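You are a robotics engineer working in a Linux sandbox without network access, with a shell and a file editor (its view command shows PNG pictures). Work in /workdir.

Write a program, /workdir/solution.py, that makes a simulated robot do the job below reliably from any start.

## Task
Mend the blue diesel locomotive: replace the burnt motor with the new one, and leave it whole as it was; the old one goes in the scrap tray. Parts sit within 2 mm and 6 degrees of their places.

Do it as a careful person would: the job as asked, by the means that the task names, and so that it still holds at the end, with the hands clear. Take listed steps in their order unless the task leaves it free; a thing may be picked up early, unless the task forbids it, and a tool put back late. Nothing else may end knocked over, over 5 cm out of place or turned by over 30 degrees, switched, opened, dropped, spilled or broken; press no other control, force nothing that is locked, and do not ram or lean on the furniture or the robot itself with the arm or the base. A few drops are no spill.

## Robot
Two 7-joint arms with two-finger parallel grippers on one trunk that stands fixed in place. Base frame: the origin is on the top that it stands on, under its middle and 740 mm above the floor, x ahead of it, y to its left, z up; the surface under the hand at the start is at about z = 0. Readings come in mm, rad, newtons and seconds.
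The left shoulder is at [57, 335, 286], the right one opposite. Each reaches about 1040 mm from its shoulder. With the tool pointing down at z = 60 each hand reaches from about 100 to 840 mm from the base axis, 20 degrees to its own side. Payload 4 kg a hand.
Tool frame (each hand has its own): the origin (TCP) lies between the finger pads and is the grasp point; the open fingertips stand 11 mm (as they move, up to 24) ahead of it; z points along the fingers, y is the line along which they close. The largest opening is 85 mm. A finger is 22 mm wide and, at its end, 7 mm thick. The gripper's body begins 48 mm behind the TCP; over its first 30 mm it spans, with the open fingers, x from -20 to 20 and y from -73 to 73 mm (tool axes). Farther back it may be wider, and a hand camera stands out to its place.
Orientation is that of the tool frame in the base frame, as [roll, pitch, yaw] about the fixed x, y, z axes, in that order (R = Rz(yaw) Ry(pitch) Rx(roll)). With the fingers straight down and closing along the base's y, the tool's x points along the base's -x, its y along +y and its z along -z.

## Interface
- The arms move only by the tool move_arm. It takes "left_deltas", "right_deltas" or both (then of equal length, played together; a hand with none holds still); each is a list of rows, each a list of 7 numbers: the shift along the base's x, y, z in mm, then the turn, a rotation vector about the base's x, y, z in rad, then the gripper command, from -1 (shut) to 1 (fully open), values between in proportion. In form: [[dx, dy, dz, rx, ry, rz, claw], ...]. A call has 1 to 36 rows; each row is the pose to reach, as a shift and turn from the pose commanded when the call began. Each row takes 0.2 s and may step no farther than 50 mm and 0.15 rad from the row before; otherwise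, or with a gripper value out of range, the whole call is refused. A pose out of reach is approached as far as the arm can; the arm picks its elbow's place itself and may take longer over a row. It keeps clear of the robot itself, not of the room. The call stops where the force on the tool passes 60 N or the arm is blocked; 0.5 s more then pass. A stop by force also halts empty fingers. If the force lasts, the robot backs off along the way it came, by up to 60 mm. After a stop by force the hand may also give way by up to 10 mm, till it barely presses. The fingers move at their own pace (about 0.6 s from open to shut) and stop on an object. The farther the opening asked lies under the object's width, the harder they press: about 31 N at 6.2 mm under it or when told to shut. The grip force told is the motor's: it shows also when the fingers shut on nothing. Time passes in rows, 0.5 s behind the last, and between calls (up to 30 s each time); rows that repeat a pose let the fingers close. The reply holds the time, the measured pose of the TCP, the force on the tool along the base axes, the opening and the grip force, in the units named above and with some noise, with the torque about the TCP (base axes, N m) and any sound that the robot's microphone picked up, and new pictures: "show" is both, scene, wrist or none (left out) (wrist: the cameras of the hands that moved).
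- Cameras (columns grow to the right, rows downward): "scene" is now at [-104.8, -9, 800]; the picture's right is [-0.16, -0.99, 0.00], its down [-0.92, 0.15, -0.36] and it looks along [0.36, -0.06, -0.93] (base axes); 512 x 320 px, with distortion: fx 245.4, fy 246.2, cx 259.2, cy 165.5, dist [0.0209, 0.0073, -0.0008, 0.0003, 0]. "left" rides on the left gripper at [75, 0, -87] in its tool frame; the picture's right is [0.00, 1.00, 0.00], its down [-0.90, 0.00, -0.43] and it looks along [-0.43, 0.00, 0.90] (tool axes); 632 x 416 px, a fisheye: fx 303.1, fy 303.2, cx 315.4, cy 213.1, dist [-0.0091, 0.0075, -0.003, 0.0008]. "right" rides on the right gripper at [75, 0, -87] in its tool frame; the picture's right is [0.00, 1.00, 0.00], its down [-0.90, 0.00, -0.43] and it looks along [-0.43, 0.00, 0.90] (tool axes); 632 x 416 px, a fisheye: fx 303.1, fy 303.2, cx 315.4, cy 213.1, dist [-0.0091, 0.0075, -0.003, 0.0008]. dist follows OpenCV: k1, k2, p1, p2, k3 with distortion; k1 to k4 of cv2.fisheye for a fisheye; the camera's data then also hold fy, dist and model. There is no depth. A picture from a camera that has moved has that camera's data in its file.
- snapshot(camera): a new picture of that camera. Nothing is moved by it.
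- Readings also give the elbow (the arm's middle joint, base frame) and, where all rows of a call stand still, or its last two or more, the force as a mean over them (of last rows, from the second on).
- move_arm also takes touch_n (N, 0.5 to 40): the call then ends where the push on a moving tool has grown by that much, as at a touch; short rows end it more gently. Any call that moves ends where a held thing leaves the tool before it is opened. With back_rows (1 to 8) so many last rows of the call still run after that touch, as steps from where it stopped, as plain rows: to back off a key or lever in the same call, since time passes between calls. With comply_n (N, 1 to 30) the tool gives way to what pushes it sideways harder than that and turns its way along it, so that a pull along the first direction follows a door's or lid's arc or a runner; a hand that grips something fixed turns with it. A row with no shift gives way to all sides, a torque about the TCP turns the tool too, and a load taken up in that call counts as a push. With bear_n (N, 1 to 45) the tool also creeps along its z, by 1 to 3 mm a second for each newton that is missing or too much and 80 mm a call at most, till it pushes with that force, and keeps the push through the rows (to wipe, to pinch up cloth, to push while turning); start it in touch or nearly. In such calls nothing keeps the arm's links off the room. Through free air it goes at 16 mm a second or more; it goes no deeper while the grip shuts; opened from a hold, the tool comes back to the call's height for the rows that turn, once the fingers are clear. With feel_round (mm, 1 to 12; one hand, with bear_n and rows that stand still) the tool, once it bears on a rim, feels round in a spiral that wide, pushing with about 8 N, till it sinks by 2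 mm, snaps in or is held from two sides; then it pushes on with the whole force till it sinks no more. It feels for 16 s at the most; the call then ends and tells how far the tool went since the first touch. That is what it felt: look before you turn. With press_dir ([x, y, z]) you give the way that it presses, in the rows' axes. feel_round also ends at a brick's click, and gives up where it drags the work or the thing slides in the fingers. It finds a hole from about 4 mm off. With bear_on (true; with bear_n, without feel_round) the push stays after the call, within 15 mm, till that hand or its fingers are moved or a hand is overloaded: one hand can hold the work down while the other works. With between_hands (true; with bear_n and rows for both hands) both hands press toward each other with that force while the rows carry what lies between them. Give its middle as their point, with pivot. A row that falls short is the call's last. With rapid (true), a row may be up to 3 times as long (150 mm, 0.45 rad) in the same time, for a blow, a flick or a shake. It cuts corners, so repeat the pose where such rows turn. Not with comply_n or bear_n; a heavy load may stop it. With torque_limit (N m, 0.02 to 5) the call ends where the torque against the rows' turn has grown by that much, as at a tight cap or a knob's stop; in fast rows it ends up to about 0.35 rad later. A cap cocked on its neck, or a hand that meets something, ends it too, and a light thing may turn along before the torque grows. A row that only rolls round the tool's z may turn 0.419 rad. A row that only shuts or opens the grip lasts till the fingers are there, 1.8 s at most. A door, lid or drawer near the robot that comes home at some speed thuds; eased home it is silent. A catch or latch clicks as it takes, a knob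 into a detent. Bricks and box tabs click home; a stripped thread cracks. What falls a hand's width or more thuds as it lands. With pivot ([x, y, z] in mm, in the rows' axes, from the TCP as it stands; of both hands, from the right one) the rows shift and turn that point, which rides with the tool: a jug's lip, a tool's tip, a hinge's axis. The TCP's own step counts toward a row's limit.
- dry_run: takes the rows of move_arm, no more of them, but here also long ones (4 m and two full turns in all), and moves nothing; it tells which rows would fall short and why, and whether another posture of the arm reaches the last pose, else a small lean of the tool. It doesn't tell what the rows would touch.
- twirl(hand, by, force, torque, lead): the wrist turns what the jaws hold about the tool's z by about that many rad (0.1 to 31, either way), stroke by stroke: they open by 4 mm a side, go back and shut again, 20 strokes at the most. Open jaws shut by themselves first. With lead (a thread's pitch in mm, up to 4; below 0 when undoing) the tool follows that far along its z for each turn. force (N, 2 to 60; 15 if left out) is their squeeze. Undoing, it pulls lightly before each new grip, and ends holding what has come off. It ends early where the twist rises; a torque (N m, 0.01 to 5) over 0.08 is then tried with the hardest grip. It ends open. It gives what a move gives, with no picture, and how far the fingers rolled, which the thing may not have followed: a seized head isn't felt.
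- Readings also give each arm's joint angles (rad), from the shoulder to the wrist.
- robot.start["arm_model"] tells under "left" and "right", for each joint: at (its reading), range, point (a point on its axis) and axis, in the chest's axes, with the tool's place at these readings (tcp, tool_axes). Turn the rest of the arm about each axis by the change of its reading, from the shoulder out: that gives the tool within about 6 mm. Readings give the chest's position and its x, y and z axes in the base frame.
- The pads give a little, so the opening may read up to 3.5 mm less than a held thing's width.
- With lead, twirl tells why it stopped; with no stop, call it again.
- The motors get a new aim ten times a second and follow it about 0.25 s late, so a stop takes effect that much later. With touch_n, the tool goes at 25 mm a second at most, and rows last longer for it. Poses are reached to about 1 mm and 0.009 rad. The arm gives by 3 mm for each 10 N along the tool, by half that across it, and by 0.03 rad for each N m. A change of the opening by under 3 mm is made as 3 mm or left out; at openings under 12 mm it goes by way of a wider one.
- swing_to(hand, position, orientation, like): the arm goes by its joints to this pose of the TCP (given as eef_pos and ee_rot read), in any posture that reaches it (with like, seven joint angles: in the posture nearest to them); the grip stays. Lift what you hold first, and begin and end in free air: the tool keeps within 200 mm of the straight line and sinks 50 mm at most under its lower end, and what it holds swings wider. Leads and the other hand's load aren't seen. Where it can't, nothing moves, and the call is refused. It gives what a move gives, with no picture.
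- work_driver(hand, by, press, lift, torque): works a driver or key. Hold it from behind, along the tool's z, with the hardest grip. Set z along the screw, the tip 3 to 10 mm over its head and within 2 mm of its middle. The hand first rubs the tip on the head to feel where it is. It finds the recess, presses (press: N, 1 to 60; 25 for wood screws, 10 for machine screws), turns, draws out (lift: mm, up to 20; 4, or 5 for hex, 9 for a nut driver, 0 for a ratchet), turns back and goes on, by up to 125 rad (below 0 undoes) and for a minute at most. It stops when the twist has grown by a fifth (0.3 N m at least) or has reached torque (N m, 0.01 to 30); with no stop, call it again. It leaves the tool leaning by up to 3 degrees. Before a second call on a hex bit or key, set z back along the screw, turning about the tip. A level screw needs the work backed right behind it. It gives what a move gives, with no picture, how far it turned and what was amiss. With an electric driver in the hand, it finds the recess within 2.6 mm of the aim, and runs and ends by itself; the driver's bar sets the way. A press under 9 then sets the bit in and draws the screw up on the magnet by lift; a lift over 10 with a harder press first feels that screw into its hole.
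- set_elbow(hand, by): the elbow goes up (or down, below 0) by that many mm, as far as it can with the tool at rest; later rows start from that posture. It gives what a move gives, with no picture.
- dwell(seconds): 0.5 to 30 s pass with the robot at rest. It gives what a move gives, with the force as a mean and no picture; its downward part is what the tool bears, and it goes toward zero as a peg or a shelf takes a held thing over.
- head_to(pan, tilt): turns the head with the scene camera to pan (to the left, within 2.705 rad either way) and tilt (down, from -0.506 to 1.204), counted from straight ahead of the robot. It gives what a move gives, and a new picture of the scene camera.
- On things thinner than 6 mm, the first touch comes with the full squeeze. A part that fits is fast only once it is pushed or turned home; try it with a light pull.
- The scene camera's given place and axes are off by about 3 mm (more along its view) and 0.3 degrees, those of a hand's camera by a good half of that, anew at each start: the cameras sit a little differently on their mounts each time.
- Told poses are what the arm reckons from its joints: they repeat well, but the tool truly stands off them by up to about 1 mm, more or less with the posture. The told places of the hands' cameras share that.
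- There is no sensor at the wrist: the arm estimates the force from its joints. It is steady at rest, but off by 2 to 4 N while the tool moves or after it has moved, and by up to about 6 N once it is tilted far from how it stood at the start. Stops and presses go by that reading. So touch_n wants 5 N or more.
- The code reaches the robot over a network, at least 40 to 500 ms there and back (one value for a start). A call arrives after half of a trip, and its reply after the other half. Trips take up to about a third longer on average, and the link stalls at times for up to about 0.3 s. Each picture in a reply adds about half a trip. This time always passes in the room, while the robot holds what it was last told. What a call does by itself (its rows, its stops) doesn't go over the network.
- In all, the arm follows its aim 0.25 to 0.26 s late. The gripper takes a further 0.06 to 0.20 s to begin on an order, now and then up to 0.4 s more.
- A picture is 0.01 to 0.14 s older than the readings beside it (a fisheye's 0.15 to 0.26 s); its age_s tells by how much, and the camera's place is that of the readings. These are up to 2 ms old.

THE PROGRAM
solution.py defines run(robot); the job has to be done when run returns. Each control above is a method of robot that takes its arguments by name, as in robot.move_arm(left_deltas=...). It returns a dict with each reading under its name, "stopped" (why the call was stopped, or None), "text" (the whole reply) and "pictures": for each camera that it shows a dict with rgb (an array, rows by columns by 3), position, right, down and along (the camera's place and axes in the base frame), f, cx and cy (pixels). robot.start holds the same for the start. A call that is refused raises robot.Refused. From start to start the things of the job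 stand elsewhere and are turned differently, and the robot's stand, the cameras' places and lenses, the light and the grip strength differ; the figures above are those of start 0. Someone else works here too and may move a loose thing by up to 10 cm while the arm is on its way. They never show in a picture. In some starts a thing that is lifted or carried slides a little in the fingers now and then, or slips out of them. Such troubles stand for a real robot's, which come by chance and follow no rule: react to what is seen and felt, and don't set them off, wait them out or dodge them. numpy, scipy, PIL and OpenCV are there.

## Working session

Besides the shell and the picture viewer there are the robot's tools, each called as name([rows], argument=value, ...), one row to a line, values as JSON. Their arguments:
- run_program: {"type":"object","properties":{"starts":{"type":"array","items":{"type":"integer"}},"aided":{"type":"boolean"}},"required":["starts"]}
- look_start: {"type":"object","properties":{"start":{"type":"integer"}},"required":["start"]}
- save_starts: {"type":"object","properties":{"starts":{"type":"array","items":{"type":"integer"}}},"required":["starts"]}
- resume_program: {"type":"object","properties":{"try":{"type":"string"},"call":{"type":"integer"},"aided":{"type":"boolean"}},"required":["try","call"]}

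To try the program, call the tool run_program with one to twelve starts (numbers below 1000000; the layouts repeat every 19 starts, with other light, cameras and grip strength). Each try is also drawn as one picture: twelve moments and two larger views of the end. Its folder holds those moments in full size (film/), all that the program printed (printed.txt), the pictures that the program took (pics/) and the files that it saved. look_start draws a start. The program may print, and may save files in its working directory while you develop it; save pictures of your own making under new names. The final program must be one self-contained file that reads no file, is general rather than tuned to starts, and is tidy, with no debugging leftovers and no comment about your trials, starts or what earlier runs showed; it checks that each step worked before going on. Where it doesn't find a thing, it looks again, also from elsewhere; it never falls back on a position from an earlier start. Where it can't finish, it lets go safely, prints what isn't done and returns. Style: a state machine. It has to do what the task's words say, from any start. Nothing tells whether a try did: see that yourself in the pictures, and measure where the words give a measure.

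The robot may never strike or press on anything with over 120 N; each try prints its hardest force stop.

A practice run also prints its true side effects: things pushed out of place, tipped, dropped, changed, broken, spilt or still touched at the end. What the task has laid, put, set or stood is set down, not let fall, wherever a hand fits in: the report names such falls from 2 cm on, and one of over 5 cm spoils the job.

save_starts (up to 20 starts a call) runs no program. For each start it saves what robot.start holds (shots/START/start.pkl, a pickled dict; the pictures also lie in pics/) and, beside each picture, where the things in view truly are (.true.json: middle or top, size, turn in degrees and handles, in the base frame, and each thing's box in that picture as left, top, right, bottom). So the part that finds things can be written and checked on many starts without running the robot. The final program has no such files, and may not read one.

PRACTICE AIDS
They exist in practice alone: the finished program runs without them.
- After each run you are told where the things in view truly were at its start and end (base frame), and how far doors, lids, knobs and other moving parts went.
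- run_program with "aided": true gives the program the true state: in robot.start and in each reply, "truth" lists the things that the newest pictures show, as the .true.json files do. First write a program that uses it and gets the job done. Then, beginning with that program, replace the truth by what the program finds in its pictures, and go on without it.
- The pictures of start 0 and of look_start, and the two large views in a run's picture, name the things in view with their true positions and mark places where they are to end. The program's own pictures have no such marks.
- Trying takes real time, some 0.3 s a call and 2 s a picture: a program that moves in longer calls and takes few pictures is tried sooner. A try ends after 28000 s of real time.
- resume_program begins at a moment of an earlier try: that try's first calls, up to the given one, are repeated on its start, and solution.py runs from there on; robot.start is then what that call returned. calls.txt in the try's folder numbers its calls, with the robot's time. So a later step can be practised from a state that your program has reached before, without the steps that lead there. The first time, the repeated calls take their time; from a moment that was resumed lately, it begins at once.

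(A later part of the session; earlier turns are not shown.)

```bash
cd /workdir; cat > dev/aided.py <<'E'
import numpy as np, pickle, cv2, sys
from scipy.spatial.transform import Rotation as Rot
np.set_printoptions(precision=1,suppress=True,linewidth=170)
Z=np.array([0,0,1.])
def pose(p,yaw=0.):
    T=np.eye(4); T[:3,:3]=Rot.from_euler('z',yaw).as_matrix(); T[:3,3]=p; return T
def up(T,h):
    T=T.copy(); T[2,3]+=h; return T
def at_z(T,z):
    T=T.copy(); T[2,3]=z; return T
FLIP=np.diag([1,-1,-1,1.]); HALF=pose([0,0,0],np.pi)
def tool(p,yaw): return pose(p,yaw)@FLIP
def yaw_of(T): return np.arctan2(T[1,0],T[0,0])
N=[0]
class Arm:
    def __init__(s,robot,h,sh):
        s.r=robot; s.h=h; s.sh=sh; s.side=1 if h=='left' else -1; s.claw=1.; s.held=None
    @property
    def last(s): return s.sh['last']
    def pose(s):
        T=np.eye(4); T[:3,:3]=Rot.from_euler('xyz',s.last[s.h+'_ee_rot']).as_matrix(); T[:3,3]=s.last[s.h+'_eef_pos']; return T
    def note(s,r,tag):
        s.sh['last']=r
        for t in r.get('truth',[]):
            if 'size' not in t: continue
            o=s.sh['T'].get(t['name']); s.sh['T'][t['name']]=t
            c=np.array(t.get('centre',t.get('top')))
            if t['name']==s.held:
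                rel=np.linalg.inv(s.pose())@np.r_[c,1]
                if s.rel is None: s.rel=rel; s.tilt=0
                if np.abs(rel-s.rel).max()>1.6 or t['tilt']!=s.tilt: print('!! IN HAND',tag,r['t'],s.rel[:3],'->',rel[:3],t,'tcp',s.pose()[:3,3],'w',r[s.h+'_width']); s.rel=rel; s.tilt=t['tilt']
            elif o and np.abs(c-o.get('centre',o.get('top'))).max()>2: print('!! MOVED',tag,r['t'],o.get('centre',o.get('top')),o['yaw'],'->',t,'tcp',s.pose()[:3,3])
        extra=[l for l in r['text'].split('\n') if not l.startswith(('left_','right_','chest','head','t:','left joints','right joints','truth'))]
        extra=[l for l in extra if 'changed by as much' not in l]
        if extra: print('  ',tag,r['t'],extra)
    def move(s,*Ts,step=40,hold=0,tag='',pic=None,**kw):
        T0=s.pose(); rows=[]; A=T0
        for B in Ts:
            d=B[:3,3]-A[:3,3]; rv=Rot.from_matrix(B[:3,:3]@A[:3,:3].T).as_rotvec()
            n=int(max(1,np.ceil(np.linalg.norm(d)/step),np.ceil(np.linalg.norm(rv)/0.14)))
            for i in range(1,n+1):
                R=Rot.from_rotvec(rv*i/n).as_matrix()@A[:3,:3]
                rows.append([*map(float,A[:3,3]+d*i/n-T0[:3,3]),*map(float,Rot.from_matrix(R@T0[:3,:3].T).as_rotvec()),s.claw])
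            A=B
        if pic: kw['show']='wrist'; hold=max(hold,2)
        rows+=[rows[-1]]*hold
        r=s.r.move_arm(**{s.h+'_deltas':rows},**kw); s.note(r,tag or pic)
        if pic: s.save(r,s.h,pic)
        e=np.linalg.norm(s.pose()[:3,3]-Ts[-1][:3,3])
        if e>3 and not r['stopped']: print('  SHORT',tag,pic,e,Ts[-1][:3,3],r[s.h+'_joint angles'])
        return r
    def save(s,r,cam,name):
        p=dict(r['pictures'][cam]); p['read']={k:v for k,v in r.items() if k!='pictures'}; p['cam']=cam; p['T']=dict(s.sh['T']); N[0]+=1
        pickle.dump(p,open(f'{N[0]:02d}_{name}.pkl','wb'))
    def shift(s,dz,hold=2,tag='',**kw):
        r=s.r.move_arm(**{s.h+'_deltas':[[0,0,float(dz),0,0,0,s.claw]]*(1+hold)},**kw); s.note(r,tag); return r
    def grip(s,w,**kw):
        s.claw=-1. if w is None else w/42.5-1
        return s.shift(0,hold=1,tag='grip',**kw)
    def settle(s,T,n=3):
        for i in range(n):
            e=np.linalg.norm(s.pose()[:2,3]-T[:2,3])
            if e<0.5: break
            s.move(T,tag='settle')
    def park(s):
        T=tool([230,s.side*620,250],-s.side*0.6); return T
def reach(a,T):
    w=T[:3,3]-T[:3,2]*309.5-[60,a.side*335,286]; return 255<np.linalg.norm(w)<722
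def run(robot):
    sh={'last':robot.start,'T':{t['name']:t for t in robot.start['truth'] if 'size' in t}}
    T=sh['T']; L,R=Arm(robot,'left',sh),Arm(robot,'right',sh)
    def P(n):
        t=T[n]; return pose([*t.get('centre',t.get('top'))[:2],t['foot_top_z'][0] if 'foot_top_z' in t else 4],np.radians(t['yaw']))
    def G(a,Pp,h):
        g=up(Pp,h)@FLIP
        return g if g[1,0]*a.side<0 else g@HALF
    for a in (L,R):
        p=a.pose(); p[0,3]=300; q=p.copy(); q[:3,3]=[280,a.side*max(300,a.side*p[1,3]),290]
        a.move(p,q)
        k=a.park()
        like=[-1.0,0.15,0,1.9,0,1.1,1.6]
        r=robot.swing_to(hand=a.h,position=k[:3,3].tolist(),orientation=Rot.from_matrix(k[:3,:3]).as_euler('xyz').tolist(),like=like); a.note(r,'swing')
        print(a.h,'parked',r['t'],r[a.h+'_joint angles'],r[a.h+'_elbow'],a.pose()[:3,3])
    r=robot.head_to(pan=0,tilt=1.15); L.note(r,'head'); L.save(r,'scene','survey')
    act=[None]
    def use(a):
        if act[0] is a: return
        if act[0]:
            b=act[0]; b.move(at_z(b.pose(),200),tool([280,b.side*330,260],-b.side*1.2),b.park(),tag='park'); print(b.h,'parked',b.last[b.h+'_joint angles'])
            r=robot.snapshot(camera='scene'); b.save(dict(b.last,pictures=r['pictures']),'scene','scene')
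        act[0]=a; a.claw=1.
        a.move(tool([280,a.side*330,260],-a.side*1.2),tool([240,a.side*50,280],-a.side*np.pi/2),pic='over')
    def pick(name,h,w,top,goal=None):
        for tries in range(4):
            order=[act[0]]+[a for a in (R,L) if a is not act[0]] if act[0] else [R,L]
            ok=[a for a in order if reach(a,G(a,P(name),h)) and (goal is None or reach(a,G(a,goal(),h)))]
            a=ok[0] if ok else max(order,key=lambda a:-a.side*P(name)[1,3])
            use(a); a.claw=1.; g=G(a,P(name),h); tag=name.split()[0][:4]+name.split()[1][:2]
            a.move(at_z(a.pose(),max(130,a.pose()[2,3])),at_z(g,130),pic=tag+'_far')
            g2=G(a,P(name),h)
            if np.abs(g2-g).max()>5: continue
            a.claw=w/42.5-1
            a.move(at_z(g,P(name)[2,3]+top+30),pic=tag+'_near')
            g2=G(a,P(name),h)
            if np.abs(g2-g).max()>5: continue
            if T[name]['tilt']>5: print('TILTED',T[name]); raise SystemExit
            a.settle(at_z(g,a.pose()[2,3])); a.move(g,step=10,touch_n=10,tag='down'); r=a.grip(None)
            print(a.h,'gripped',name,r['t'],r[a.h+'_width'],r[a.h+'_grip_force'],r[a.h+'_force'],'elbow',r[a.h+'_elbow'],r[a.h+'_joint angles'])
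            a.held=name; a.rel=None; r=a.shift(0,hold=0,show='wrist'); a.save(r,a.h,tag+'_grip')
            r=a.move(up(g,8),step=2,tag='pull')
            if not r['stopped']: r=a.move(at_z(g,h+66),step=15,pic=tag+'_lift')
            if not r['stopped'] and r[a.h+'_width']>8: return a
            lost(a)
    def lost(a):
        r=robot.dwell(seconds=1); a.note(r,'lost'); n=a.held; a.held=None; a.claw=1.
        a.move(at_z(a.pose(),150),pic='lost'); print('LOST',T.get(n))
    def spot(a,half):
        c=P('service stand'); best=None
        obs=[]
        for n,t in T.items():
            if n==a.held or 'foot_top_z' not in t: continue
            obs.append((np.array(t['centre'][:2]),np.radians(t['yaw']),np.array(t['size'][:2])/2,n=='locomotive leaflet'))
        if 'scrap tray' not in T: t=T['diesel scrap']; obs.append((np.array(t['top'][:2]),np.radians(t['yaw']),np.array([65,50]),False))
        obs+=[(np.array([0,0]),0,np.array([60,50]),True),(np.array([60,335]),0,np.array([60,60]),True),(np.array([60,-335]),0,np.array([60,60]),True)]
        X=np.stack(np.meshgrid(np.arange(130,480,8),np.arange(-400,400,8)),-1).reshape(-1,2).astype(float)
        def dist(Q):
            D=[]
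            for o,y,hs,tall in obs:
                q=np.abs((Q-o)@np.array([[np.cos(y),-np.sin(y)],[np.sin(y),np.cos(y)]]))-hs
                D.append(np.linalg.norm(np.maximum(q,0),axis=1))
            return np.min(D,0)
        for y in (yaw_of(c),-np.pi/2,-np.pi/3,-2*np.pi/3):
            u=np.array([np.cos(y),np.sin(y)])
            m=np.min([dist(X+u*k)-35 for k in np.linspace(-half,half,9)]+[dist(X)-55],0)
            for side in (1,-1):
                rr=np.linalg.norm(X-[60,side*335],axis=1); m=np.where((rr>262)&(rr<680),m,-99)
            sc=np.minimum(m,15)-0.03*np.linalg.norm(X-c[:2,3],axis=1)-2*abs(y-yaw_of(c)); i=sc.argmax()
            if best is None or sc[i]>best[0]: best=(sc[i],m[i],pose([*X[i],0],y))
        print('spot',best[1],best[2][:2,3],np.degrees(yaw_of(best[2]))); return best[2]
    def transfer(name,h,w,top,goal,snap=False,half=0):
        for tries in range(4):
            a=pick(name,h,w,top,goal); tag=name.split()[0][:4]+name.split()[1][:2]
            if a is None: return
            Pg=goal() if goal else spot(a,half)
            g=G(a,Pg,h)
            r=a.move(at_z(g,h+66),step=25,pic=tag+'_carried')
            if r['stopped']: lost(a); continue
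            if goal:
                if np.abs(goal()-Pg).max()>5: Pg=goal(); g=G(a,Pg,h); a.move(at_z(g,h+66),step=25,pic=tag+'_carried')
                t=T[name]; e=Pg[:2,3]-t['centre'][:2]-(g[:2,3]-a.pose()[:2,3])
                if np.abs(e).max()>1.3: print('correct',e); g[:2,3]+=e
                if Pg[2,3]>20:
                    r=a.move(at_z(g,h+56),pic=tag+'_above')
                    if r['stopped']: lost(a); continue
                    a.settle(at_z(g,h+56))
            if Pg[2,3]<20:
                r=a.move(up(g,15),step=15)
                if r['stopped']: lost(a); continue
            r=a.move(up(g,-8),step=3,touch_n=6,tag='touch')
            print('touch',name,r['t'],'dz',a.pose()[2,3]-g[2,3],r[a.h+'_force'],r['stopped'][:60] if r['stopped'] else None)
            if r['stopped'] and 'changed by' not in r['stopped']: lost(a); continue
            if snap:
                tot=0
                for i in range(9):
                    d=5 if i==0 else 1.5
                    r=a.shift(-d,hold=0,tag='press'); tot+=d
                    print('   press',a.pose()[2,3]-g[2,3],r[a.h+'_force'])
                    if 'heard' in r or r[a.h+'_force'][2]>35: break
                a.shift(tot-1,hold=0)
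            a.held=None; a.grip(w)
            a.claw=w/42.5-1; a.move(up(a.pose(),30),step=15); a.claw=1.
            a.move(at_z(g,max(g[2,3]+50,100)),pic=tag+'_placed'); print('placed',T[name])
            return
    seat=lambda z:(lambda: at_z(P('diesel chassis'),z))
    try:
        transfer('locomotive body',31,56,36,None,half=107)
        transfer('circuit board',27.5,36,10,None,half=51)
        transfer('burnt motor',29.5,38,16,lambda:P('diesel scrap'))
        transfer('new motor',29.5,38,16,seat(29))
        transfer('circuit board',27.5,36,10,seat(47),True)
        transfer('locomotive body',31,56,36,seat(29),True)
    except SystemExit: pass
    a=act[0]; a.move(at_z(a.pose(),200),pic='end')
E
cat > solution.py <<'E'
import sys
sys.path.insert(0,'/workdir/dev')
from aided import run
E
```

```text
(no output)
```

run_program(starts=[0,8], aided=true)

```text
start 0: the program ran to its end; ended at 202 s after 103 calls; force stops 0; side effects: none; picture: runs/009_start0/film.png
truly, at the start (base frame, mm): service stand middle [251.0, 31.0, 12.0], turned -134.0 degrees; new motor middle [312.0, -281.0, 12.0], turned -76.0 degrees; diesel chassis middle [251.0, 31.0, 33.0], turned -134.0 degrees; locomotive body middle [251.0, 31.0, 47.0], turned -134.0 degrees; diesel scrap top [280.0, 245.0, 4.0], turned -103.0 degrees; locomotive leaflet middle [572.0, -53.0, 133.0], turned -82.0 degrees; spares tray middle [312.0, -281.0, 8.0], turned -76.0 degrees; scrap tray middle [280.0, 245.0, 8.0], turned -103.0 degrees
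truly, at the end (base frame, mm): service stand middle [251.0, 31.0, 12.0], turned -134.0 degrees; new motor middle [251.0, 31.0, 37.0], turned -134.0 degrees; diesel chassis middle [251.0, 31.0, 33.0], turned -134.0 degrees; locomotive body middle [251.0, 31.0, 47.0], turned -134.0 degrees; burnt motor middle [280.0, 246.0, 12.0], turned -103.0 degrees; diesel scrap top [280.0, 245.0, 4.0], turned -103.0 degrees; green t-shirt middle [315.0, 644.0, 34.0], its own corners (two of the hem, then the upper outer ends) [[293.0, 614.0, 1.0], [303.0, 672.0, 1.0], [283.0, 739.0, 1.0], [359.0, 594.0, 1.0]], the middle of its top edge [320.0, 679.0, 60.0], 18% lying open; red t-shirt middle [74.0, 666.0, 34.0], its own corners (two of the hem, then the upper outer ends) [[96.0, 696.0, 1.0], [87.0, 638.0, 1.0], [106.0, 571.0, 1.0], [31.0, 716.0, 1.0]], the middle of its top edge [70.0, 631.0, 60.0], 17% lying open; scrap tray middle [280.0, 245.0, 8.0], turned -103.0 degrees; locomotive leaflet middle [572.0, -53.0, 133.0], turned -82.0 degrees; spares tray middle [312.0, -281.0, 8.0], turned -76.0 degrees
-0.471, 1.899, 0.574, 0.623, -1.072]
!! IN HAND pull 143.8 [-1.4 -0.4 23. ] -> [-0.7 -0.  22.6] {'name': 'circuit board', 'centre': [152.0, 86.0, 13.0], 'size': [102.0, 24.0, 10.0], 'yaw': -134.0, 'tilt': 1, 'foot_top_z': [7.0, 18.0]} tcp [152.6  86.4  35.6] w 16.0
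!! IN HAND settle 151.5 [-0.7 -0.  22.6] -> [-0.7 -0.4 22.7] {'name': 'circuit board', 'centre': [251.0, 31.0, 60.0], 'size': [102.0, 24.0, 10.0], 'yaw': -134.0, 'tilt': 0, 'foot_top_z': [55.0, 65.0]} tcp [251.7  31.3  82.7] w 16.0
!! IN HAND settle 152.6 [-0.7 -0.4 22.7] -> [-0.2 -0.3 23. ] {'name': 'circuit board', 'centre': [251.0, 30.0, 61.0], 'size': [102.0, 24.0, 10.0], 'yaw': -134.0, 'tilt': 1, 'foot_top_z': [56.0, 66.0]} tcp [251.3  30.   84. ] w 16.0
touch circuit board 155.7 dz 1.9000000000000057 [-0.9, 0.4, 2.8] stopped in row 5 (right hand): the force on the tool changed
!! IN HAND press 156.8 [-0.2 -0.3 23. ] -> [-0.7  0.1 23. ] {'name': 'circuit board', 'centre': [251.0, 31.0, 53.0], 'size': [102.0, 24.0, 10.0], 'yaw': -134.0, 'tilt': 0, 'foot_top_z': [48.0, 58.0]} tcp [251.3  31.6  76. ] w 16.0
   press 1.5 [0.1, -1.6, 12.2]
   press 157.9 ['heard: snap']
   press 0.5999999999999943 [0.0, -1.8, 13.7]
placed {'name': 'circuit board', 'centre': [251.0, 31.0, 52.0], 'size': [102.0, 24.0, 10.0], 'yaw': -134.0, 'tilt': 0, 'foot_top_z': [47.0, 57.0]}
right gripped locomotive body 174.8 35.2 31.0 [0.2, -0.1, 0.5] elbow [301.2, -208.9, 609.0] [0.489, 0.702, -0.471, 2.047, 0.613, 0.538, -0.602]
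!! IN HAND locobo_lift 180.2 [ 0.5 -0.2 12.7] -> [ 0.3 -0.  12.8] {'name': 'locomotive body', 'centre': [322.0, -48.0, 84.0], 'size': [214.0, 35.0, 36.0], 'yaw': -134.0, 'tilt': 1, 'foot_top_z': [65.0, 103.0]} tcp [321.8 -48.3  96.8] w 34.8
!! IN HAND locobo_carried 182.7 [ 0.3 -0.  12.8] -> [ 0.   0.3 12.4] {'name': 'locomotive body', 'centre': [251.0, 31.0, 85.0], 'size': [214.0, 35.0, 36.0], 'yaw': -134.0, 'tilt': 0, 'foot_top_z': [66.0, 103.0]} tcp [250.8  31.2  97.4] w 34.8
touch locomotive body 187.7 dz 1.1000000000000014 [-1.4, 1.1, 3.9] stopped in row 11 (right hand): the force on the tool change
   press 1.0 [-2.5, -1.5, 15.2]
   press 0.8999999999999986 [-2.8, -2.1, 17.9]
   press 0.8999999999999986 [-3.2, -3.1, 22.3]
   press 0.7000000000000028 [-3.4, -3.5, 24.5]
   press 193.2 ['heard: snap']
   press -0.20000000000000284 [-3.8, -5.2, 27.0]
placed {'name': 'locomotive body', 'centre': [251.0, 31.0, 47.0], 'size': [214.0, 35.0, 36.0], 'yaw': -134.0, 'tilt': 0, 'foot_top_z': [29.0, 65.0]}

start 8: the program ran to its end; ended at 207 s after 122 calls; force stops 0; side effects: none; picture: runs/009_start8/film.png
truly, at the start (base frame, mm): service stand middle [239.0, -62.0, 12.0], turned -80.0 degrees; new motor middle [219.0, -317.0, 12.0], turned -84.0 degrees; diesel chassis middle [239.0, -62.0, 33.0], turned -80.0 degrees; locomotive body middle [239.0, -62.0, 47.0], turned -80.0 degrees; diesel scrap top [230.0, 202.0, 4.0], turned -110.0 degrees; locomotive leaflet middle [465.0, -39.0, 133.0], turned -102.0 degrees; spares tray middle [219.0, -317.0, 8.0], turned -84.0 degrees
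truly, at the end (base frame, mm): service stand middle [239.0, -62.0, 12.0], turned -80.0 degrees; diesel chassis middle [239.0, -62.0, 33.0], turned -80.0 degrees; locomotive body middle [239.0, -62.0, 48.0], turned -81.0 degrees; burnt motor middle [230.0, 203.0, 12.0], turned -110.0 degrees; diesel scrap top [230.0, 202.0, 4.0], turned -110.0 degrees; locomotive leaflet middle [465.0, -39.0, 133.0], turned -102.0 degrees; spares tray middle [219.0, -317.0, 8.0], turned -84.0 degrees; scrap tray middle [230.0, 202.0, 8.0], turned -110.0 degrees
39.0, -62.0, 61.0], 'size': [102.0, 24.0, 10.0], 'yaw': -80.0, 'tilt': 1, 'foot_top_z': [55.0, 66.0]} tcp [238.4 -61.8  83.1] w 16.0
!! IN HAND touch 160.1 [ 0.2 -0.5 22.1] -> [-0.1 -0.2 22.6] {'name': 'circuit board', 'centre': [239.0, -62.0, 52.0], 'size': [102.0, 24.0, 10.0], 'yaw': -80.0, 'tilt': 0, 'foot_top_z': [47.0, 57.0]} tcp [238.9 -62.2  74.6] w 16.0
   touch 160.1 ['heard: snap']
touch circuit board 160.1 dz 0.09999999999999432 [0.4, -1.6, -0.9] stopped in row 5 (left hand): the force on the tool changed 
   press 0.09999999999999432 [-0.2, -0.7, 9.2]
   press 0.09999999999999432 [-0.4, -0.1, 11.5]
   press 0.0 [-0.8, 1.2, 15.8]
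   press 0.0 [-1.0, 2.0, 18.1]
   press 0.0 [-1.5, 3.2, 22.5]
   press 0.0 [-1.6, 4.1, 24.6]
   press 0.0 [-1.9, 5.3, 28.9]
   press -0.09999999999999432 [-2.1, 6.0, 31.4]
   press -0.09999999999999432 [-2.6, 7.2, 35.7]
placed {'name': 'circuit board', 'centre': [239.0, -62.0, 52.0], 'size': [102.0, 24.0, 10.0], 'yaw': -80.0, 'tilt': 0, 'foot_top_z': [47.0, 57.0]}
left gripped locomotive body 182.0 35.4 36.7 [0.3, 0.1, 0.0] elbow [223.0, 94.9, 595.1] [0.986, 0.756, -0.59, 1.993, 0.719, 0.616, -0.641]
!! IN HAND locobo_lift 186.6 [ 0.5 -0.1 12.2] -> [ 0.3  0.1 12.5] {'name': 'locomotive body', 'centre': [130.0, -64.0, 84.0], 'size': [214.0, 35.0, 36.0], 'yaw': -81.0, 'tilt': 1, 'foot_top_z': [65.0, 103.0]} tcp [130.  -63.6  96.5] w 35.4
!! IN HAND locobo_carried 188.8 [ 0.3  0.1 12.5] -> [ 0.   0.4 12.1] {'name': 'locomotive body', 'centre': [239.0, -62.0, 84.0], 'size': [214.0, 35.0, 36.0], 'yaw': -80.0, 'tilt': 0, 'foot_top_z': [66.0, 102.0]} tcp [239.4 -61.9  96.1] w 35.4
touch locomotive body 192.4 dz 14.200000000000003 [1.1, 0.4, -0.5] stopped in row 7 (left hand): the force on the tool changed 
   press 8.900000000000006 [0.9, 0.2, 1.5]
   press 8.700000000000003 [0.9, 0.2, 3.1]
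   press 6.700000000000003 [1.0, -1.2, 2.5]
   press 4.599999999999994 [1.9, -1.6, 2.5]
   press 3.3999999999999986 [0.6, -2.1, 1.7]
   press 2.0 [0.9, -1.0, 1.0]
   press 0.5 [0.4, -0.4, 3.7]
   press 0.3999999999999986 [0.0, -0.1, 6.4]
   press 0.3999999999999986 [-0.1, 0.8, 9.0]
!! MOVED grip 202.9 [239.0, -62.0, 60.0] -80.0 -> {'name': 'locomotive body', 'centre': [239.0, -62.0, 48.0], 'size': [214.0, 35.0, 36.0], 'yaw': -81.0, 'tilt': 0, 'foot_top_z': [30.0, 66.0]} tcp [238.9 -61.7  72.7]
placed {'name': 'locomotive body', 'centre': [239.0, -62.0, 48.0], 'size': [214.0, 35.0, 36.0], 'yaw': -81.0, 'tilt': 0, 'foot_top_z': [30.0, 66.0]}
```

```bash
cd /workdir; cut -c1-260 runs/009*/printed.txt | head -40
```

```text
left parked 8.1 [-0.993, 0.131, 0.063, 1.913, -0.014, 1.094, 1.66] [86.0, 379.1, 703.0] [230.  620.1 250.1]
right parked 17.8 [-1.086, 0.133, -0.045, 1.911, 0.005, 1.094, 1.637] [81.1, -382.0, 703.0] [ 229.9 -619.9  250.2]
right gripped locomotive body 33.1 35.2 30.3 [-0.2, 1.4, 2.1] elbow [266.0, -166.1, 613.8] [0.698, 0.682, -0.56, 1.951, 0.572, 0.668, -0.819]
   pull 36.2 ['heard: pop']
spot 15.95113709030501 [322. -48.] -134.0
touch locomotive body 44.9 dz -0.1999999999999993 [-1.0, 0.3, 2.0] stopped in row 8 (right hand): the force on the tool changed
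placed {'name': 'locomotive body', 'centre': [322.0, -48.0, 18.0], 'size': [214.0, 35.0, 36.0], 'yaw': -134.0, 'tilt': 0, 'foot_top_z': [0.0, 36.0]}
right gripped circuit board 57.0 16.0 30.8 [-1.4, 2.3, 2.3] elbow [264.1, -174.9, 620.3] [0.675, 0.661, -0.593, 1.937, 0.559, 0.712, -0.799]
   pull 60.3 ['heard: pop']
spot 19.371487749012005 [154.  88.] -134.0
touch circuit board 68.7 dz -0.1999999999999993 [-0.1, 0.5, 3.6] stopped in row 7 (right hand): the force on the tool changed
placed {'name': 'circuit board', 'centre': [153.0, 87.0, 5.0], 'size': [102.0, 24.0, 10.0], 'yaw': -134.0, 'tilt': 0, 'foot_top_z': [0.0, 10.0]}
right gripped burnt motor 81.2 20.0 31.2 [-0.3, 1.2, 0.2] elbow [265.1, -165.1, 614.1] [0.7, 0.682, -0.552, 1.958, 0.567, 0.654, -0.813]
!! IN HAND pull 84.4 [-0.1 -0.4 21.4] -> [ 0.3 -0.3 21.6] {'name': 'burnt motor', 'centre': [251.0, 32.0, 45.0], 'size': [71.0, 20.0, 16.0], 'yaw': -134.0, 'tilt': 1, 'foot_top_z': [37.0, 53.0]} tcp [250.9  31.7  66.6] w 20.0
!! IN HAND burnmo_lift 86.1 [ 0.3 -0.3 21.6] -> [-0.2 -0.6 21.4] {'name': 'burnt motor', 'centre': [251.0, 31.0, 74.0], 'size': [71.0, 20.0, 16.0], 'yaw': -134.0, 'tilt': 0, 'foot_top_z': [66.0, 82.0]} tcp [251.6  30.7  95.4] w 20.0
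touch burnt motor 93.9 dz -0.3999999999999986 [0.4, -0.1, 3.9] stopped in row 8 (right hand): the force on the tool changed
placed {'name': 'burnt motor', 'centre': [280.0, 246.0, 12.0], 'size': [71.0, 20.0, 16.0], 'yaw': -103.0, 'tilt': 0, 'foot_top_z': [4.0, 20.0]}
right gripped new motor 112.6 20.0 30.8 [-0.5, 1.1, 0.1] elbow [292.0, -414.0, 626.9] [-0.319, 0.635, -0.691, 2.449, 1.166, 0.426, 0.421]
touch new motor 127.3 dz 0.0 [-0.9, 0.8, 2.4] stopped in row 11 (right hand): the force on the tool change
placed {'name': 'new motor', 'centre': [251.0, 31.0, 37.0], 'size': [71.0, 20.0, 16.0], 'yaw': -134.0, 'tilt': 0, 'foot_top_z': [29.0, 45.0]}
right gripped circuit board 140.8 16.0 30.8 [0.4, 0.5, 1.2] elbow [212.9, -85.0, 592.0] [1.035, 0.763, -0.471, 1.899, 0.574, 0.623, -1.072]
!! IN HAND pull 143.8 [-1.4 -0.4 23. ] -> [-0.7 -0.  22.6] {'name': 'circuit board', 'centre': [152.0, 86.0, 13.0], 'size': [102.0, 24.0, 10.0], 'yaw': -134.0, 'tilt': 1, 'foot_top_z': [7.0, 18.0]} tcp [152.6  86.4  35.6] w 16.0
!! IN HAND settle 151.5 [-0.7 -0.  22.6] -> [-0.7 -0.4 22.7] {'name': 'circuit board', 'centre': [251.0, 31.0, 60.0], 'size': [102.0, 24.0, 10.0], 'yaw': -134.0, 'tilt': 0, 'foot_top_z': [55.0, 65.0]} tcp [251.7  31.3  82.7] w 16.0
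!! IN HAND settle 152.6 [-0.7 -0.4 22.7] -> [-0.2 -0.3 23. ] {'name': 'circuit board', 'centre': [251.0, 30.0, 61.0], 'size': [102.0, 24.0, 10.0], 'yaw': -134.0, 'tilt': 1, 'foot_top_z': [56.0, 66.0]} tcp [251.3  30.   84. ] w 16.0
touch circuit board 155.7 dz 1.9000000000000057 [-0.9, 0.4, 2.8] stopped in row 5 (right hand): the force on the tool changed
!! IN HAND press 156.8 [-0.2 -0.3 23. ] -> [-0.7  0.1 23. ] {'name': 'circuit board', 'centre': [251.0, 31.0, 53.0], 'size': [102.0, 24.0, 10.0], 'yaw': -134.0, 'tilt': 0, 'foot_top_z': [48.0, 58.0]} tcp [251.3  31.6  76. ] w 16.0
   press 1.5 [0.1, -1.6, 12.2]
   press 157.9 ['heard: snap']
   press 0.5999999999999943 [0.0, -1.8, 13.7]
placed {'name': 'circuit board', 'centre': [251.0, 31.0, 52.0], 'size': [102.0, 24.0, 10.0], 'yaw': -134.0, 'tilt': 0, 'foot_top_z': [47.0, 57.0]}
right gripped locomotive body 174.8 35.2 31.0 [0.2, -0.1, 0.5] elbow [301.2, -208.9, 609.0] [0.489, 0.702, -0.471, 2.047, 0.613, 0.538, -0.602]
!! IN HAND locobo_lift 180.2 [ 0.5 -0.2 12.7] -> [ 0.3 -0.  12.8] {'name': 'locomotive body', 'centre': [322.0, -48.0, 84.0], 'size': [214.0, 35.0, 36.0], 'yaw': -134.0, 'tilt': 1, 'foot_top_z': [65.0, 103.0]} tcp [321.8 -48.3  96.8] w 34.8
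!! IN HAND locobo_carried 182.7 [ 0.3 -0.  12.8] -> [ 0.   0.3 12.4] {'name': 'locomotive body', 'centre': [251.0, 31.0, 85.0], 'size': [214.0, 35.0, 36.0], 'yaw': -134.0, 'tilt': 0, 'foot_top_z': [66.0, 103.0]} tcp [250.8  31.2  97.4] w 34.8
touch locomotive body 187.7 dz 1.1000000000000014 [-1.4, 1.1, 3.9] stopped in row 11 (right hand): the force on the tool change
   press 1.0 [-2.5, -1.5, 15.2]
   press 0.8999999999999986 [-2.8, -2.1, 17.9]
   press 0.8999999999999986 [-3.2, -3.1, 22.3]
   press 0.7000000000000028 [-3.4, -3.5, 24.5]
   press 193.2 ['heard: snap']
   press -0.20000000000000284 [-3.8, -5.2, 27.0]
```

```bash
cd /workdir; python3 - <<'E'
s=open('dev/aided.py').read()
s=s.replace("Z=np.array([0,0,1.])\n","Z=np.array([0,0,1.])\n_f=open('log.txt','w')\n_p=print\ndef print(*a): _p(*a,file=_f,flush=True)\n")
s=s.replace("or t['tilt']!=s.tilt:","or abs(t['tilt']-s.tilt)>1:")
s=s.replace("""            if snap:
                tot=0
                for i in range(9):
                    d=5 if i==0 else 1.5
                    r=a.shift(-d,hold=0,tag='press'); tot+=d
                    print('   press',a.pose()[2,3]-g[2,3],r[a.h+'_force'])
                    if 'heard' in r or r[a.h+'_force'][2]>35: break
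                a.shift(tot-1,hold=0)
""","""            if snap or a.pose()[2,3]-g[2,3]>1.5:
                tot=0; z0=a.pose()[2,3]
                for i in range(15):
                    if 'heard' in r or r[a.h+'_force'][2]>(35 if snap else 6): break
                    d=3
                    r=a.shift(-d,hold=0,tag='press'); tot+=d
                    print('   press',round(a.pose()[2,3]-g[2,3],1),r[a.h+'_force'])
                a.shift(a.pose()[2,3]-(z0-tot),hold=0)
""")
open('dev/aided.py','w').write(s)
E
```

```text
(no output)
```

run_program(starts=[1,2,3,4,5,6,9,10,11,12,13,14], aided=true)

```text
start 1: the program ran to its end; ended at 156 s after 105 calls; force stops 0; side effects: none; picture: runs/010_start1/film.png
truly, at the start (base frame, mm): service stand middle [210.0, 1.0, 12.0], turned -35.0 degrees; new motor middle [322.0, -270.0, 12.0], turned -84.0 degrees; diesel chassis middle [210.0, 1.0, 33.0], turned -35.0 degrees; locomotive body middle [210.0, 1.0, 47.0], turned -35.0 degrees; diesel scrap top [325.0, 299.0, 4.0], turned -87.0 degrees; locomotive leaflet middle [548.0, 27.0, 133.0], turned -91.0 degrees; spares tray middle [322.0, -270.0, 8.0], turned -84.0 degrees; scrap tray middle [325.0, 299.0, 8.0], turned -87.0 degrees
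truly, at the end (base frame, mm): service stand middle [210.0, 1.0, 12.0], turned -35.0 degrees; new motor middle [210.0, 1.0, 37.0], turned -35.0 degrees; diesel chassis middle [210.0, 1.0, 33.0], turned -35.0 degrees; locomotive body middle [210.0, 1.0, 47.0], turned -35.0 degrees; burnt motor middle [326.0, 299.0, 12.0], turned -87.0 degrees; diesel scrap top [325.0, 299.0, 4.0], turned -87.0 degrees; green t-shirt middle [315.0, 644.0, 34.0], its own corners (two of the hem, then the upper outer ends) [[293.0, 614.0, 1.0], [303.0, 672.0, 1.0], [283.0, 739.0, 1.0], [359.0, 594.0, 1.0]], the middle of its top edge [320.0, 679.0, 60.0], 18% lying open; red t-shirt middle [74.0, 666.0, 34.0], its own corners (two of the hem, then the upper outer ends) [[96.0, 696.0, 1.0], [87.0, 638.0, 1.0], [106.0, 571.0, 1.0], [31.0, 716.0, 1.0]], the middle of its top edge [70.0, 631.0, 60.0], 17% lying open; locomotive leaflet middle [548.0, 27.0, 133.0], turned -91.0 degrees; spares tray middle [322.0, -270.0, 8.0], turned -84.0 degrees; scrap tray middle [325.0, 299.0, 8.0], turned -87.0 degrees

start 2: the program ran to its end; ended at 117 s after 67 calls; force stops 0; side effects: none; picture: runs/010_start2/film.png
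truly, at the start (base frame, mm): service stand middle [358.0, -46.0, 12.0], turned -98.0 degrees; new motor middle [316.0, -337.0, 12.0], turned -78.0 degrees; diesel chassis middle [358.0, -46.0, 33.0], turned -98.0 degrees; locomotive body middle [358.0, -46.0, 47.0], turned -98.0 degrees; diesel scrap top [367.0, 191.0, 4.0], turned -103.0 degrees; locomotive leaflet middle [542.0, -120.0, 133.0], turned -86.0 degrees; spares tray middle [316.0, -337.0, 8.0], turned -78.0 degrees; scrap tray middle [367.0, 191.0, 8.0], turned -103.0 degrees
truly, at the end (base frame, mm): service stand middle [358.0, -46.0, 12.0], turned -98.0 degrees; new motor middle [283.0, -348.0, 12.0], turned -91.0 degrees; diesel chassis middle [358.0, -46.0, 33.0], turned -98.0 degrees; circuit board middle [162.0, -39.0, 5.0], turned -98.0 degrees; locomotive body middle [250.0, -48.0, 18.0], turned -98.0 degrees; spares tray middle [308.0, -338.0, 8.0], turned -79.0 degrees; locomotive leaflet middle [542.0, -120.0, 133.0], turned -86.0 degrees

start 3: the program ran to its end; ended at 203 s after 104 calls; force stops 0; side effects: none; picture: runs/010_start3/film.png
truly, at the start (base frame, mm): service stand middle [266.0, -56.0, 12.0], turned -104.0 degrees; new motor middle [268.0, -347.0, 12.0], turned -74.0 degrees; diesel chassis middle [266.0, -56.0, 33.0], turned -104.0 degrees; locomotive body middle [266.0, -56.0, 47.0], turned -104.0 degrees; diesel scrap top [265.0, 217.0, 4.0], turned -62.0 degrees; locomotive leaflet middle [519.0, -33.0, 133.0], turned -104.0 degrees; scrap tray middle [265.0, 217.0, 8.0], turned -62.0 degrees; spares tray middle [268.0, -347.0, 8.0], turned -74.0 degrees
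truly, at the end (base frame, mm): service stand middle [265.0, -56.0, 12.0], turned -104.0 degrees; diesel chassis middle [265.0, -56.0, 33.0], turned -104.0 degrees; locomotive body middle [265.0, -56.0, 47.0], turned -104.0 degrees; burnt motor middle [266.0, 217.0, 12.0], turned -62.0 degrees; diesel scrap top [265.0, 217.0, 4.0], turned -62.0 degrees; locomotive leaflet middle [519.0, -33.0, 133.0], turned -104.0 degrees; scrap tray middle [265.0, 217.0, 8.0], turned -62.0 degrees; spares tray middle [268.0, -347.0, 8.0], turned -74.0 degrees

start 4: the program ran to its end; ended at 161 s after 109 calls; force stops 0; side effects: none; picture: runs/010_start4/film.png
truly, at the start (base frame, mm): service stand middle [269.0, 7.0, 12.0], turned -99.0 degrees; new motor middle [311.0, -250.0, 12.0], turned -93.0 degrees; diesel chassis middle [269.0, 7.0, 33.0], turned -99.0 degrees; locomotive body middle [269.0, 7.0, 47.0], turned -99.0 degrees; diesel scrap top [280.0, 240.0, 4.0], turned -95.0 degrees; locomotive leaflet middle [507.0, 14.0, 133.0], turned -97.0 degrees; scrap tray middle [280.0, 240.0, 8.0], turned -95.0 degrees; spares tray middle [311.0, -250.0, 8.0], turned -93.0 degrees
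truly, at the end (base frame, mm): service stand middle [269.0, 7.0, 12.0], turned -99.0 degrees; new motor middle [268.0, 7.0, 37.0], turned -99.0 degrees; diesel chassis middle [269.0, 7.0, 33.0], turned -99.0 degrees; locomotive body middle [269.0, 7.0, 47.0], turned -99.0 degrees; burnt motor middle [279.0, 241.0, 12.0], turned -95.0 degrees; diesel scrap top [280.0, 240.0, 4.0], turned -95.0 degrees; green t-shirt middle [315.0, 644.0, 34.0], its own corners (two of the hem, then the upper outer ends) [[293.0, 614.0, 1.0], [303.0, 672.0, 1.0], [283.0, 739.0, 1.0], [359.0, 594.0, 1.0]], the middle of its top edge [320.0, 679.0, 60.0], 18% lying open; locomotive leaflet middle [507.0, 14.0, 133.0], turned -97.0 degrees; red t-shirt middle [74.0, 666.0, 34.0], its own corners (two of the hem, then the upper outer ends) [[96.0, 696.0, 1.0], [87.0, 638.0, 1.0], [106.0, 571.0, 1.0], [31.0, 716.0, 1.0]], the middle of its top edge [70.0, 631.0, 60.0], 17% lying open; scrap tray middle [280.0, 240.0, 8.0], turned -95.0 degrees; spares tray middle [311.0, -250.0, 8.0], turned -93.0 degrees

start 5: the program ran to its end; ended at 195 s after 111 calls; force stops 0; side effects: none; picture: runs/010_start5/film.png
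truly, at the start (base frame, mm): service stand middle [273.0, 7.0, 12.0], turned -85.0 degrees; new motor middle [221.0, -264.0, 12.0], turned -108.0 degrees; diesel chassis middle [273.0, 7.0, 33.0], turned -85.0 degrees; locomotive body middle [273.0, 7.0, 47.0], turned -85.0 degrees; diesel scrap top [207.0, 238.0, 4.0], turned -77.0 degrees; locomotive leaflet middle [452.0, 14.0, 133.0], turned -96.0 degrees; scrap tray middle [207.0, 238.0, 8.0], turned -77.0 degrees; spares tray middle [221.0, -264.0, 8.0], turned -108.0 degrees
truly, at the end (base frame, mm): service stand middle [273.0, 7.0, 12.0], turned -85.0 degrees; diesel chassis middle [273.0, 7.0, 33.0], turned -85.0 degrees; locomotive body middle [273.0, 7.0, 47.0], turned -85.0 degrees; burnt motor middle [208.0, 238.0, 12.0], turned -77.0 degrees; diesel scrap top [207.0, 238.0, 4.0], turned -77.0 degrees; locomotive leaflet middle [452.0, 14.0, 133.0], turned -96.0 degrees; scrap tray middle [207.0, 238.0, 8.0], turned -77.0 degrees; spares tray middle [221.0, -264.0, 8.0], turned -108.0 degrees

start 6: the program ran to its end; ended at 219 s after 119 calls; force stops 0; side effects: none; picture: runs/010_start6/film.png
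truly, at the start (base frame, mm): service stand middle [248.0, 21.0, 12.0], turned -128.0 degrees; new motor middle [318.0, -287.0, 12.0], turned -76.0 degrees; diesel chassis middle [248.0, 21.0, 33.0], turned -128.0 degrees; locomotive body middle [248.0, 21.0, 47.0], turned -128.0 degrees; diesel scrap top [313.0, 261.0, 4.0], turned -94.0 degrees; locomotive leaflet middle [567.0, 47.0, 133.0], turned -76.0 degrees; scrap tray middle [313.0, 261.0, 8.0], turned -94.0 degrees; spares tray middle [318.0, -287.0, 8.0], turned -76.0 degrees
truly, at the end (base frame, mm): service stand middle [248.0, 21.0, 12.0], turned -128.0 degrees; new motor middle [248.0, 21.0, 37.0], turned -128.0 degrees; diesel chassis middle [248.0, 21.0, 33.0], turned -128.0 degrees; locomotive body middle [248.0, 21.0, 47.0], turned -128.0 degrees; burnt motor middle [313.0, 261.0, 12.0], turned -94.0 degrees; diesel scrap top [313.0, 261.0, 4.0], turned -94.0 degrees; green t-shirt middle [315.0, 644.0, 34.0], its own corners (two of the hem, then the upper outer ends) [[293.0, 614.0, 1.0], [303.0, 672.0, 1.0], [283.0, 739.0, 1.0], [359.0, 594.0, 1.0]], the middle of its top edge [320.0, 679.0, 60.0], 18% lying open; red t-shirt middle [74.0, 666.0, 34.0], its own corners (two of the hem, then the upper outer ends) [[96.0, 696.0, 1.0], [87.0, 638.0, 1.0], [106.0, 571.0, 1.0], [31.0, 716.0, 1.0]], the middle of its top edge [70.0, 631.0, 60.0], 17% lying open; scrap tray middle [313.0, 261.0, 8.0], turned -94.0 degrees; locomotive leaflet middle [567.0, 47.0, 133.0], turned -76.0 degrees; spares tray middle [318.0, -287.0, 8.0], turned -76.0 degrees

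start 9: the program ran to its end; ended at 165 s after 107 calls; force stops 0; side effects: none; picture: runs/010_start9/film.png
truly, at the start (base frame, mm): service stand middle [289.0, 19.0, 12.0], turned -142.0 degrees; new motor middle [317.0, -255.0, 12.0], turned -91.0 degrees; diesel chassis middle [289.0, 19.0, 33.0], turned -142.0 degrees; locomotive body middle [289.0, 19.0, 47.0], turned -142.0 degrees; diesel scrap top [317.0, 278.0, 4.0], turned -80.0 degrees; locomotive leaflet middle [569.0, 14.0, 133.0], turned -93.0 degrees; scrap tray middle [317.0, 278.0, 8.0], turned -80.0 degrees; spares tray middle [317.0, -255.0, 8.0], turned -91.0 degrees
truly, at the end (base frame, mm): service stand middle [289.0, 19.0, 12.0], turned -142.0 degrees; new motor middle [290.0, 19.0, 37.0], turned -142.0 degrees; diesel chassis middle [289.0, 19.0, 33.0], turned -142.0 degrees; locomotive body middle [289.0, 19.0, 47.0], turned -142.0 degrees; burnt motor middle [317.0, 278.0, 12.0], turned -80.0 degrees; diesel scrap top [317.0, 278.0, 4.0], turned -80.0 degrees; green t-shirt middle [315.0, 644.0, 34.0], its own corners (two of the hem, then the upper outer ends) [[293.0, 614.0, 1.0], [303.0, 672.0, 1.0], [283.0, 739.0, 1.0], [359.0, 594.0, 1.0]], the middle of its top edge [320.0, 679.0, 60.0], 18% lying open; red t-shirt middle [74.0, 666.0, 34.0], its own corners (two of the hem, then the upper outer ends) [[96.0, 696.0, 1.0], [87.0, 638.0, 1.0], [106.0, 571.0, 1.0], [31.0, 716.0, 1.0]], the middle of its top edge [70.0, 631.0, 60.0], 17% lying open; locomotive leaflet middle [569.0, 14.0, 133.0], turned -93.0 degrees; scrap tray middle [317.0, 278.0, 8.0], turned -80.0 degrees; spares tray middle [317.0, -255.0, 8.0], turned -91.0 degrees

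start 10: the program ran to its end; ended at 166 s after 111 calls; force stops 0; side effects: none; picture: runs/010_start10/film.png
truly, at the start (base frame, mm): service stand middle [216.0, 53.0, 12.0], turned -109.0 degrees; new motor middle [220.0, -200.0, 12.0], turned -90.0 degrees; diesel chassis middle [216.0, 53.0, 33.0], turned -109.0 degrees; locomotive body middle [216.0, 53.0, 47.0], turned -109.0 degrees; diesel scrap top [271.0, 299.0, 4.0], turned -95.0 degrees; locomotive leaflet middle [456.0, 23.0, 133.0], turned -92.0 degrees; scrap tray middle [271.0, 299.0, 8.0], turned -95.0 degrees; spares tray middle [220.0, -200.0, 8.0], turned -90.0 degrees
truly, at the end (base frame, mm): service stand middle [216.0, 53.0, 12.0], turned -109.0 degrees; locomotive body middle [216.0, 53.0, 47.0], turned -109.0 degrees; burnt motor middle [271.0, 300.0, 12.0], turned -95.0 degrees; diesel scrap top [271.0, 299.0, 4.0], turned -95.0 degrees; locomotive leaflet middle [456.0, 23.0, 133.0], turned -92.0 degrees; scrap tray middle [271.0, 299.0, 8.0], turned -95.0 degrees; spares tray middle [220.0, -200.0, 8.0], turned -90.0 degrees

start 11: the program ran to its end; ended at 189 s after 103 calls; force stops 0; side effects: none; picture: runs/010_start11/film.png
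truly, at the start (base frame, mm): service stand middle [290.0, 0.0, 12.0], turned -72.0 degrees; new motor middle [266.0, -246.0, 12.0], turned -97.0 degrees; diesel chassis middle [290.0, 0.0, 33.0], turned -72.0 degrees; locomotive body middle [290.0, 0.0, 47.0], turned -72.0 degrees; diesel scrap top [215.0, 241.0, 4.0], turned -97.0 degrees; locomotive leaflet middle [509.0, 8.0, 133.0], turned -81.0 degrees; spares tray middle [266.0, -246.0, 8.0], turned -97.0 degrees; scrap tray middle [215.0, 241.0, 8.0], turned -97.0 degrees
truly, at the end (base frame, mm): service stand middle [290.0, 0.0, 12.0], turned -72.0 degrees; diesel chassis middle [290.0, 0.0, 33.0], turned -72.0 degrees; locomotive body middle [290.0, 0.0, 47.0], turned -72.0 degrees; burnt motor middle [214.0, 241.0, 12.0], turned -97.0 degrees; diesel scrap top [215.0, 241.0, 4.0], turned -97.0 degrees; locomotive leaflet middle [509.0, 8.0, 133.0], turned -81.0 degrees; spares tray middle [266.0, -246.0, 8.0], turned -97.0 degrees; scrap tray middle [215.0, 241.0, 8.0], turned -97.0 degrees

start 12: the program ran to its end; ended at 128 s after 69 calls; force stops 0; side effects: none; picture: runs/010_start12/film.png
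truly, at the start (base frame, mm): service stand middle [143.0, 64.0, 12.0], turned -109.0 degrees; new motor middle [211.0, -198.0, 12.0], turned -91.0 degrees; diesel chassis middle [143.0, 64.0, 33.0], turned -109.0 degrees; locomotive body middle [143.0, 64.0, 47.0], turned -109.0 degrees; diesel scrap top [213.0, 317.0, 4.0], turned -93.0 degrees; locomotive leaflet middle [411.0, 83.0, 133.0], turned -86.0 degrees; green t-shirt middle [215.0, 694.0, 34.0], its own corners (two of the hem, then the upper outer ends) [[193.0, 664.0, 1.0], [203.0, 722.0, 1.0], [183.0, 789.0, 1.0], [259.0, 644.0, 1.0]], the middle of its top edge [220.0, 729.0, 60.0], 18% lying open; scrap tray middle [213.0, 317.0, 8.0], turned -93.0 degrees; spares tray middle [211.0, -198.0, 8.0], turned -91.0 degrees
truly, at the end (base frame, mm): service stand middle [143.0, 64.0, 12.0], turned -109.0 degrees; new motor middle [222.0, -200.0, 12.0], turned -173.0 degrees; diesel chassis middle [143.0, 64.0, 33.0], turned -109.0 degrees; circuit board middle [338.0, -232.0, 5.0], turned -109.0 degrees; locomotive body middle [250.0, 24.0, 18.0], turned -90.0 degrees; burnt motor middle [213.0, 317.0, 12.0], turned -93.0 degrees; diesel scrap top [213.0, 317.0, 4.0], turned -93.0 degrees; spares tray middle [212.0, -198.0, 8.0], turned -91.0 degrees; locomotive leaflet middle [411.0, 83.0, 133.0], turned -86.0 degrees

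start 13: the program crashed; ended at 46 s after 20 calls; force stops 0; side effects: none; picture: runs/010_start13/film.png
truly, at the start (base frame, mm): service stand middle [186.0, 31.0, 12.0], turned -48.0 degrees; new motor middle [215.0, -253.0, 12.0], turned -67.0 degrees; diesel chassis middle [186.0, 31.0, 33.0], turned -48.0 degrees; locomotive body middle [186.0, 31.0, 47.0], turned -48.0 degrees; diesel scrap top [237.0, 280.0, 4.0], turned -100.0 degrees; locomotive leaflet middle [420.0, 60.0, 133.0], turned -91.0 degrees; scrap tray middle [237.0, 280.0, 8.0], turned -100.0 degrees; spares tray middle [215.0, -253.0, 8.0], turned -67.0 degrees
truly, at the end (base frame, mm): service stand middle [186.0, 31.0, 12.0], turned -48.0 degrees; new motor middle [215.0, -253.0, 12.0], turned -67.0 degrees; diesel chassis middle [186.0, 31.0, 33.0], turned -48.0 degrees; circuit board middle [186.0, 31.0, 52.0], turned -48.0 degrees; locomotive body middle [363.0, -264.0, 18.0], turned -48.0 degrees; diesel scrap top [237.0, 280.0, 4.0], turned -100.0 degrees; spares tray middle [215.0, -253.0, 8.0], turned -67.0 degrees; green t-shirt middle [215.0, 644.0, 34.0], its own corners (two of the hem, then the upper outer ends) [[193.0, 614.0, 1.0], [203.0, 672.0, 1.0], [183.0, 739.0, 1.0], [259.0, 594.0, 1.0]], the middle of its top edge [220.0, 679.0, 60.0], 18% lying open; locomotive leaflet middle [420.0, 60.0, 133.0], turned -91.0 degrees; red t-shirt middle [-25.0, 666.0, 34.0], its own corners (two of the hem, then the upper outer ends) [[-3.0, 696.0, 1.0], [-13.0, 638.0, 1.0], [7.0, 571.0, 1.0], [-69.0, 716.0, 1.0]], the middle of its top edge [-30.0, 631.0, 60.0], 17% lying open; scrap tray middle [237.0, 280.0, 8.0], turned -100.0 degrees
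Traceback (most recent call last):
  File "/workdir/dev/aided.py", line 180, in run
    transfer('circuit board',27.5,36,10,None,half=51)
    ~~~~~~~~^^^^^^^^^^^^^^^^^^^^^^^^^^^^^^^^^^^^^^^^^
  File "/workdir/dev/aided.py", line 145, in transfer
    a=pick(name,h,w,top,goal); tag=name.split()[0][:4]+name.split()[1][:2]
  File "/workdir/dev/aided.py", line 99, in pick
    ok=[a for a in order if reach(a,G(a,P(name),h)) and (goal is None or reach(a,G(a,goal(),h)))]
                                        ~^^^^^^
  File "/workdir/dev/aided.py", line 76, in P
    t=T[n]; return pose([*t.get('centre',t.get('top'))[:2],t['foot_top_z'][0] if 'foot_top_z' in t else 4],np.radians(t['yaw']))
      ~^^^
KeyError: 'circuit board'

start 14: the program ran to its end; ended at 159 s after 103 calls; force stops 0; side effects: none; picture: runs/010_start14/film.png
truly, at the start (base frame, mm): service stand middle [320.0, 12.0, 12.0], turned -81.0 degrees; new motor middle [322.0, -257.0, 12.0], turned -87.0 degrees; diesel chassis middle [320.0, 12.0, 33.0], turned -81.0 degrees; locomotive body middle [320.0, 12.0, 47.0], turned -81.0 degrees; diesel scrap top [308.0, 237.0, 4.0], turned -98.0 degrees; locomotive leaflet middle [552.0, 117.0, 133.0], turned -108.0 degrees; spares tray middle [322.0, -257.0, 8.0], turned -87.0 degrees; scrap tray middle [308.0, 237.0, 8.0], turned -98.0 degrees
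truly, at the end (base frame, mm): service stand middle [320.0, 12.0, 12.0], turned -81.0 degrees; new motor middle [320.0, 12.0, 37.0], turned -81.0 degrees; diesel chassis middle [320.0, 12.0, 33.0], turned -81.0 degrees; locomotive body middle [320.0, 12.0, 47.0], turned -81.0 degrees; burnt motor middle [308.0, 236.0, 12.0], turned -98.0 degrees; diesel scrap top [308.0, 237.0, 4.0], turned -98.0 degrees; green t-shirt middle [315.0, 644.0, 34.0], its own corners (two of the hem, then the upper outer ends) [[293.0, 614.0, 1.0], [303.0, 672.0, 1.0], [283.0, 739.0, 1.0], [359.0, 594.0, 1.0]], the middle of its top edge [320.0, 679.0, 60.0], 18% lying open; red t-shirt middle [74.0, 666.0, 34.0], its own corners (two of the hem, then the upper outer ends) [[96.0, 696.0, 1.0], [87.0, 638.0, 1.0], [106.0, 571.0, 1.0], [31.0, 716.0, 1.0]], the middle of its top edge [70.0, 631.0, 60.0], 17% lying open; locomotive leaflet middle [552.0, 117.0, 133.0], turned -108.0 degrees; scrap tray middle [308.0, 237.0, 8.0], turned -98.0 degrees; spares tray middle [322.0, -257.0, 8.0], turned -87.0 degrees
```

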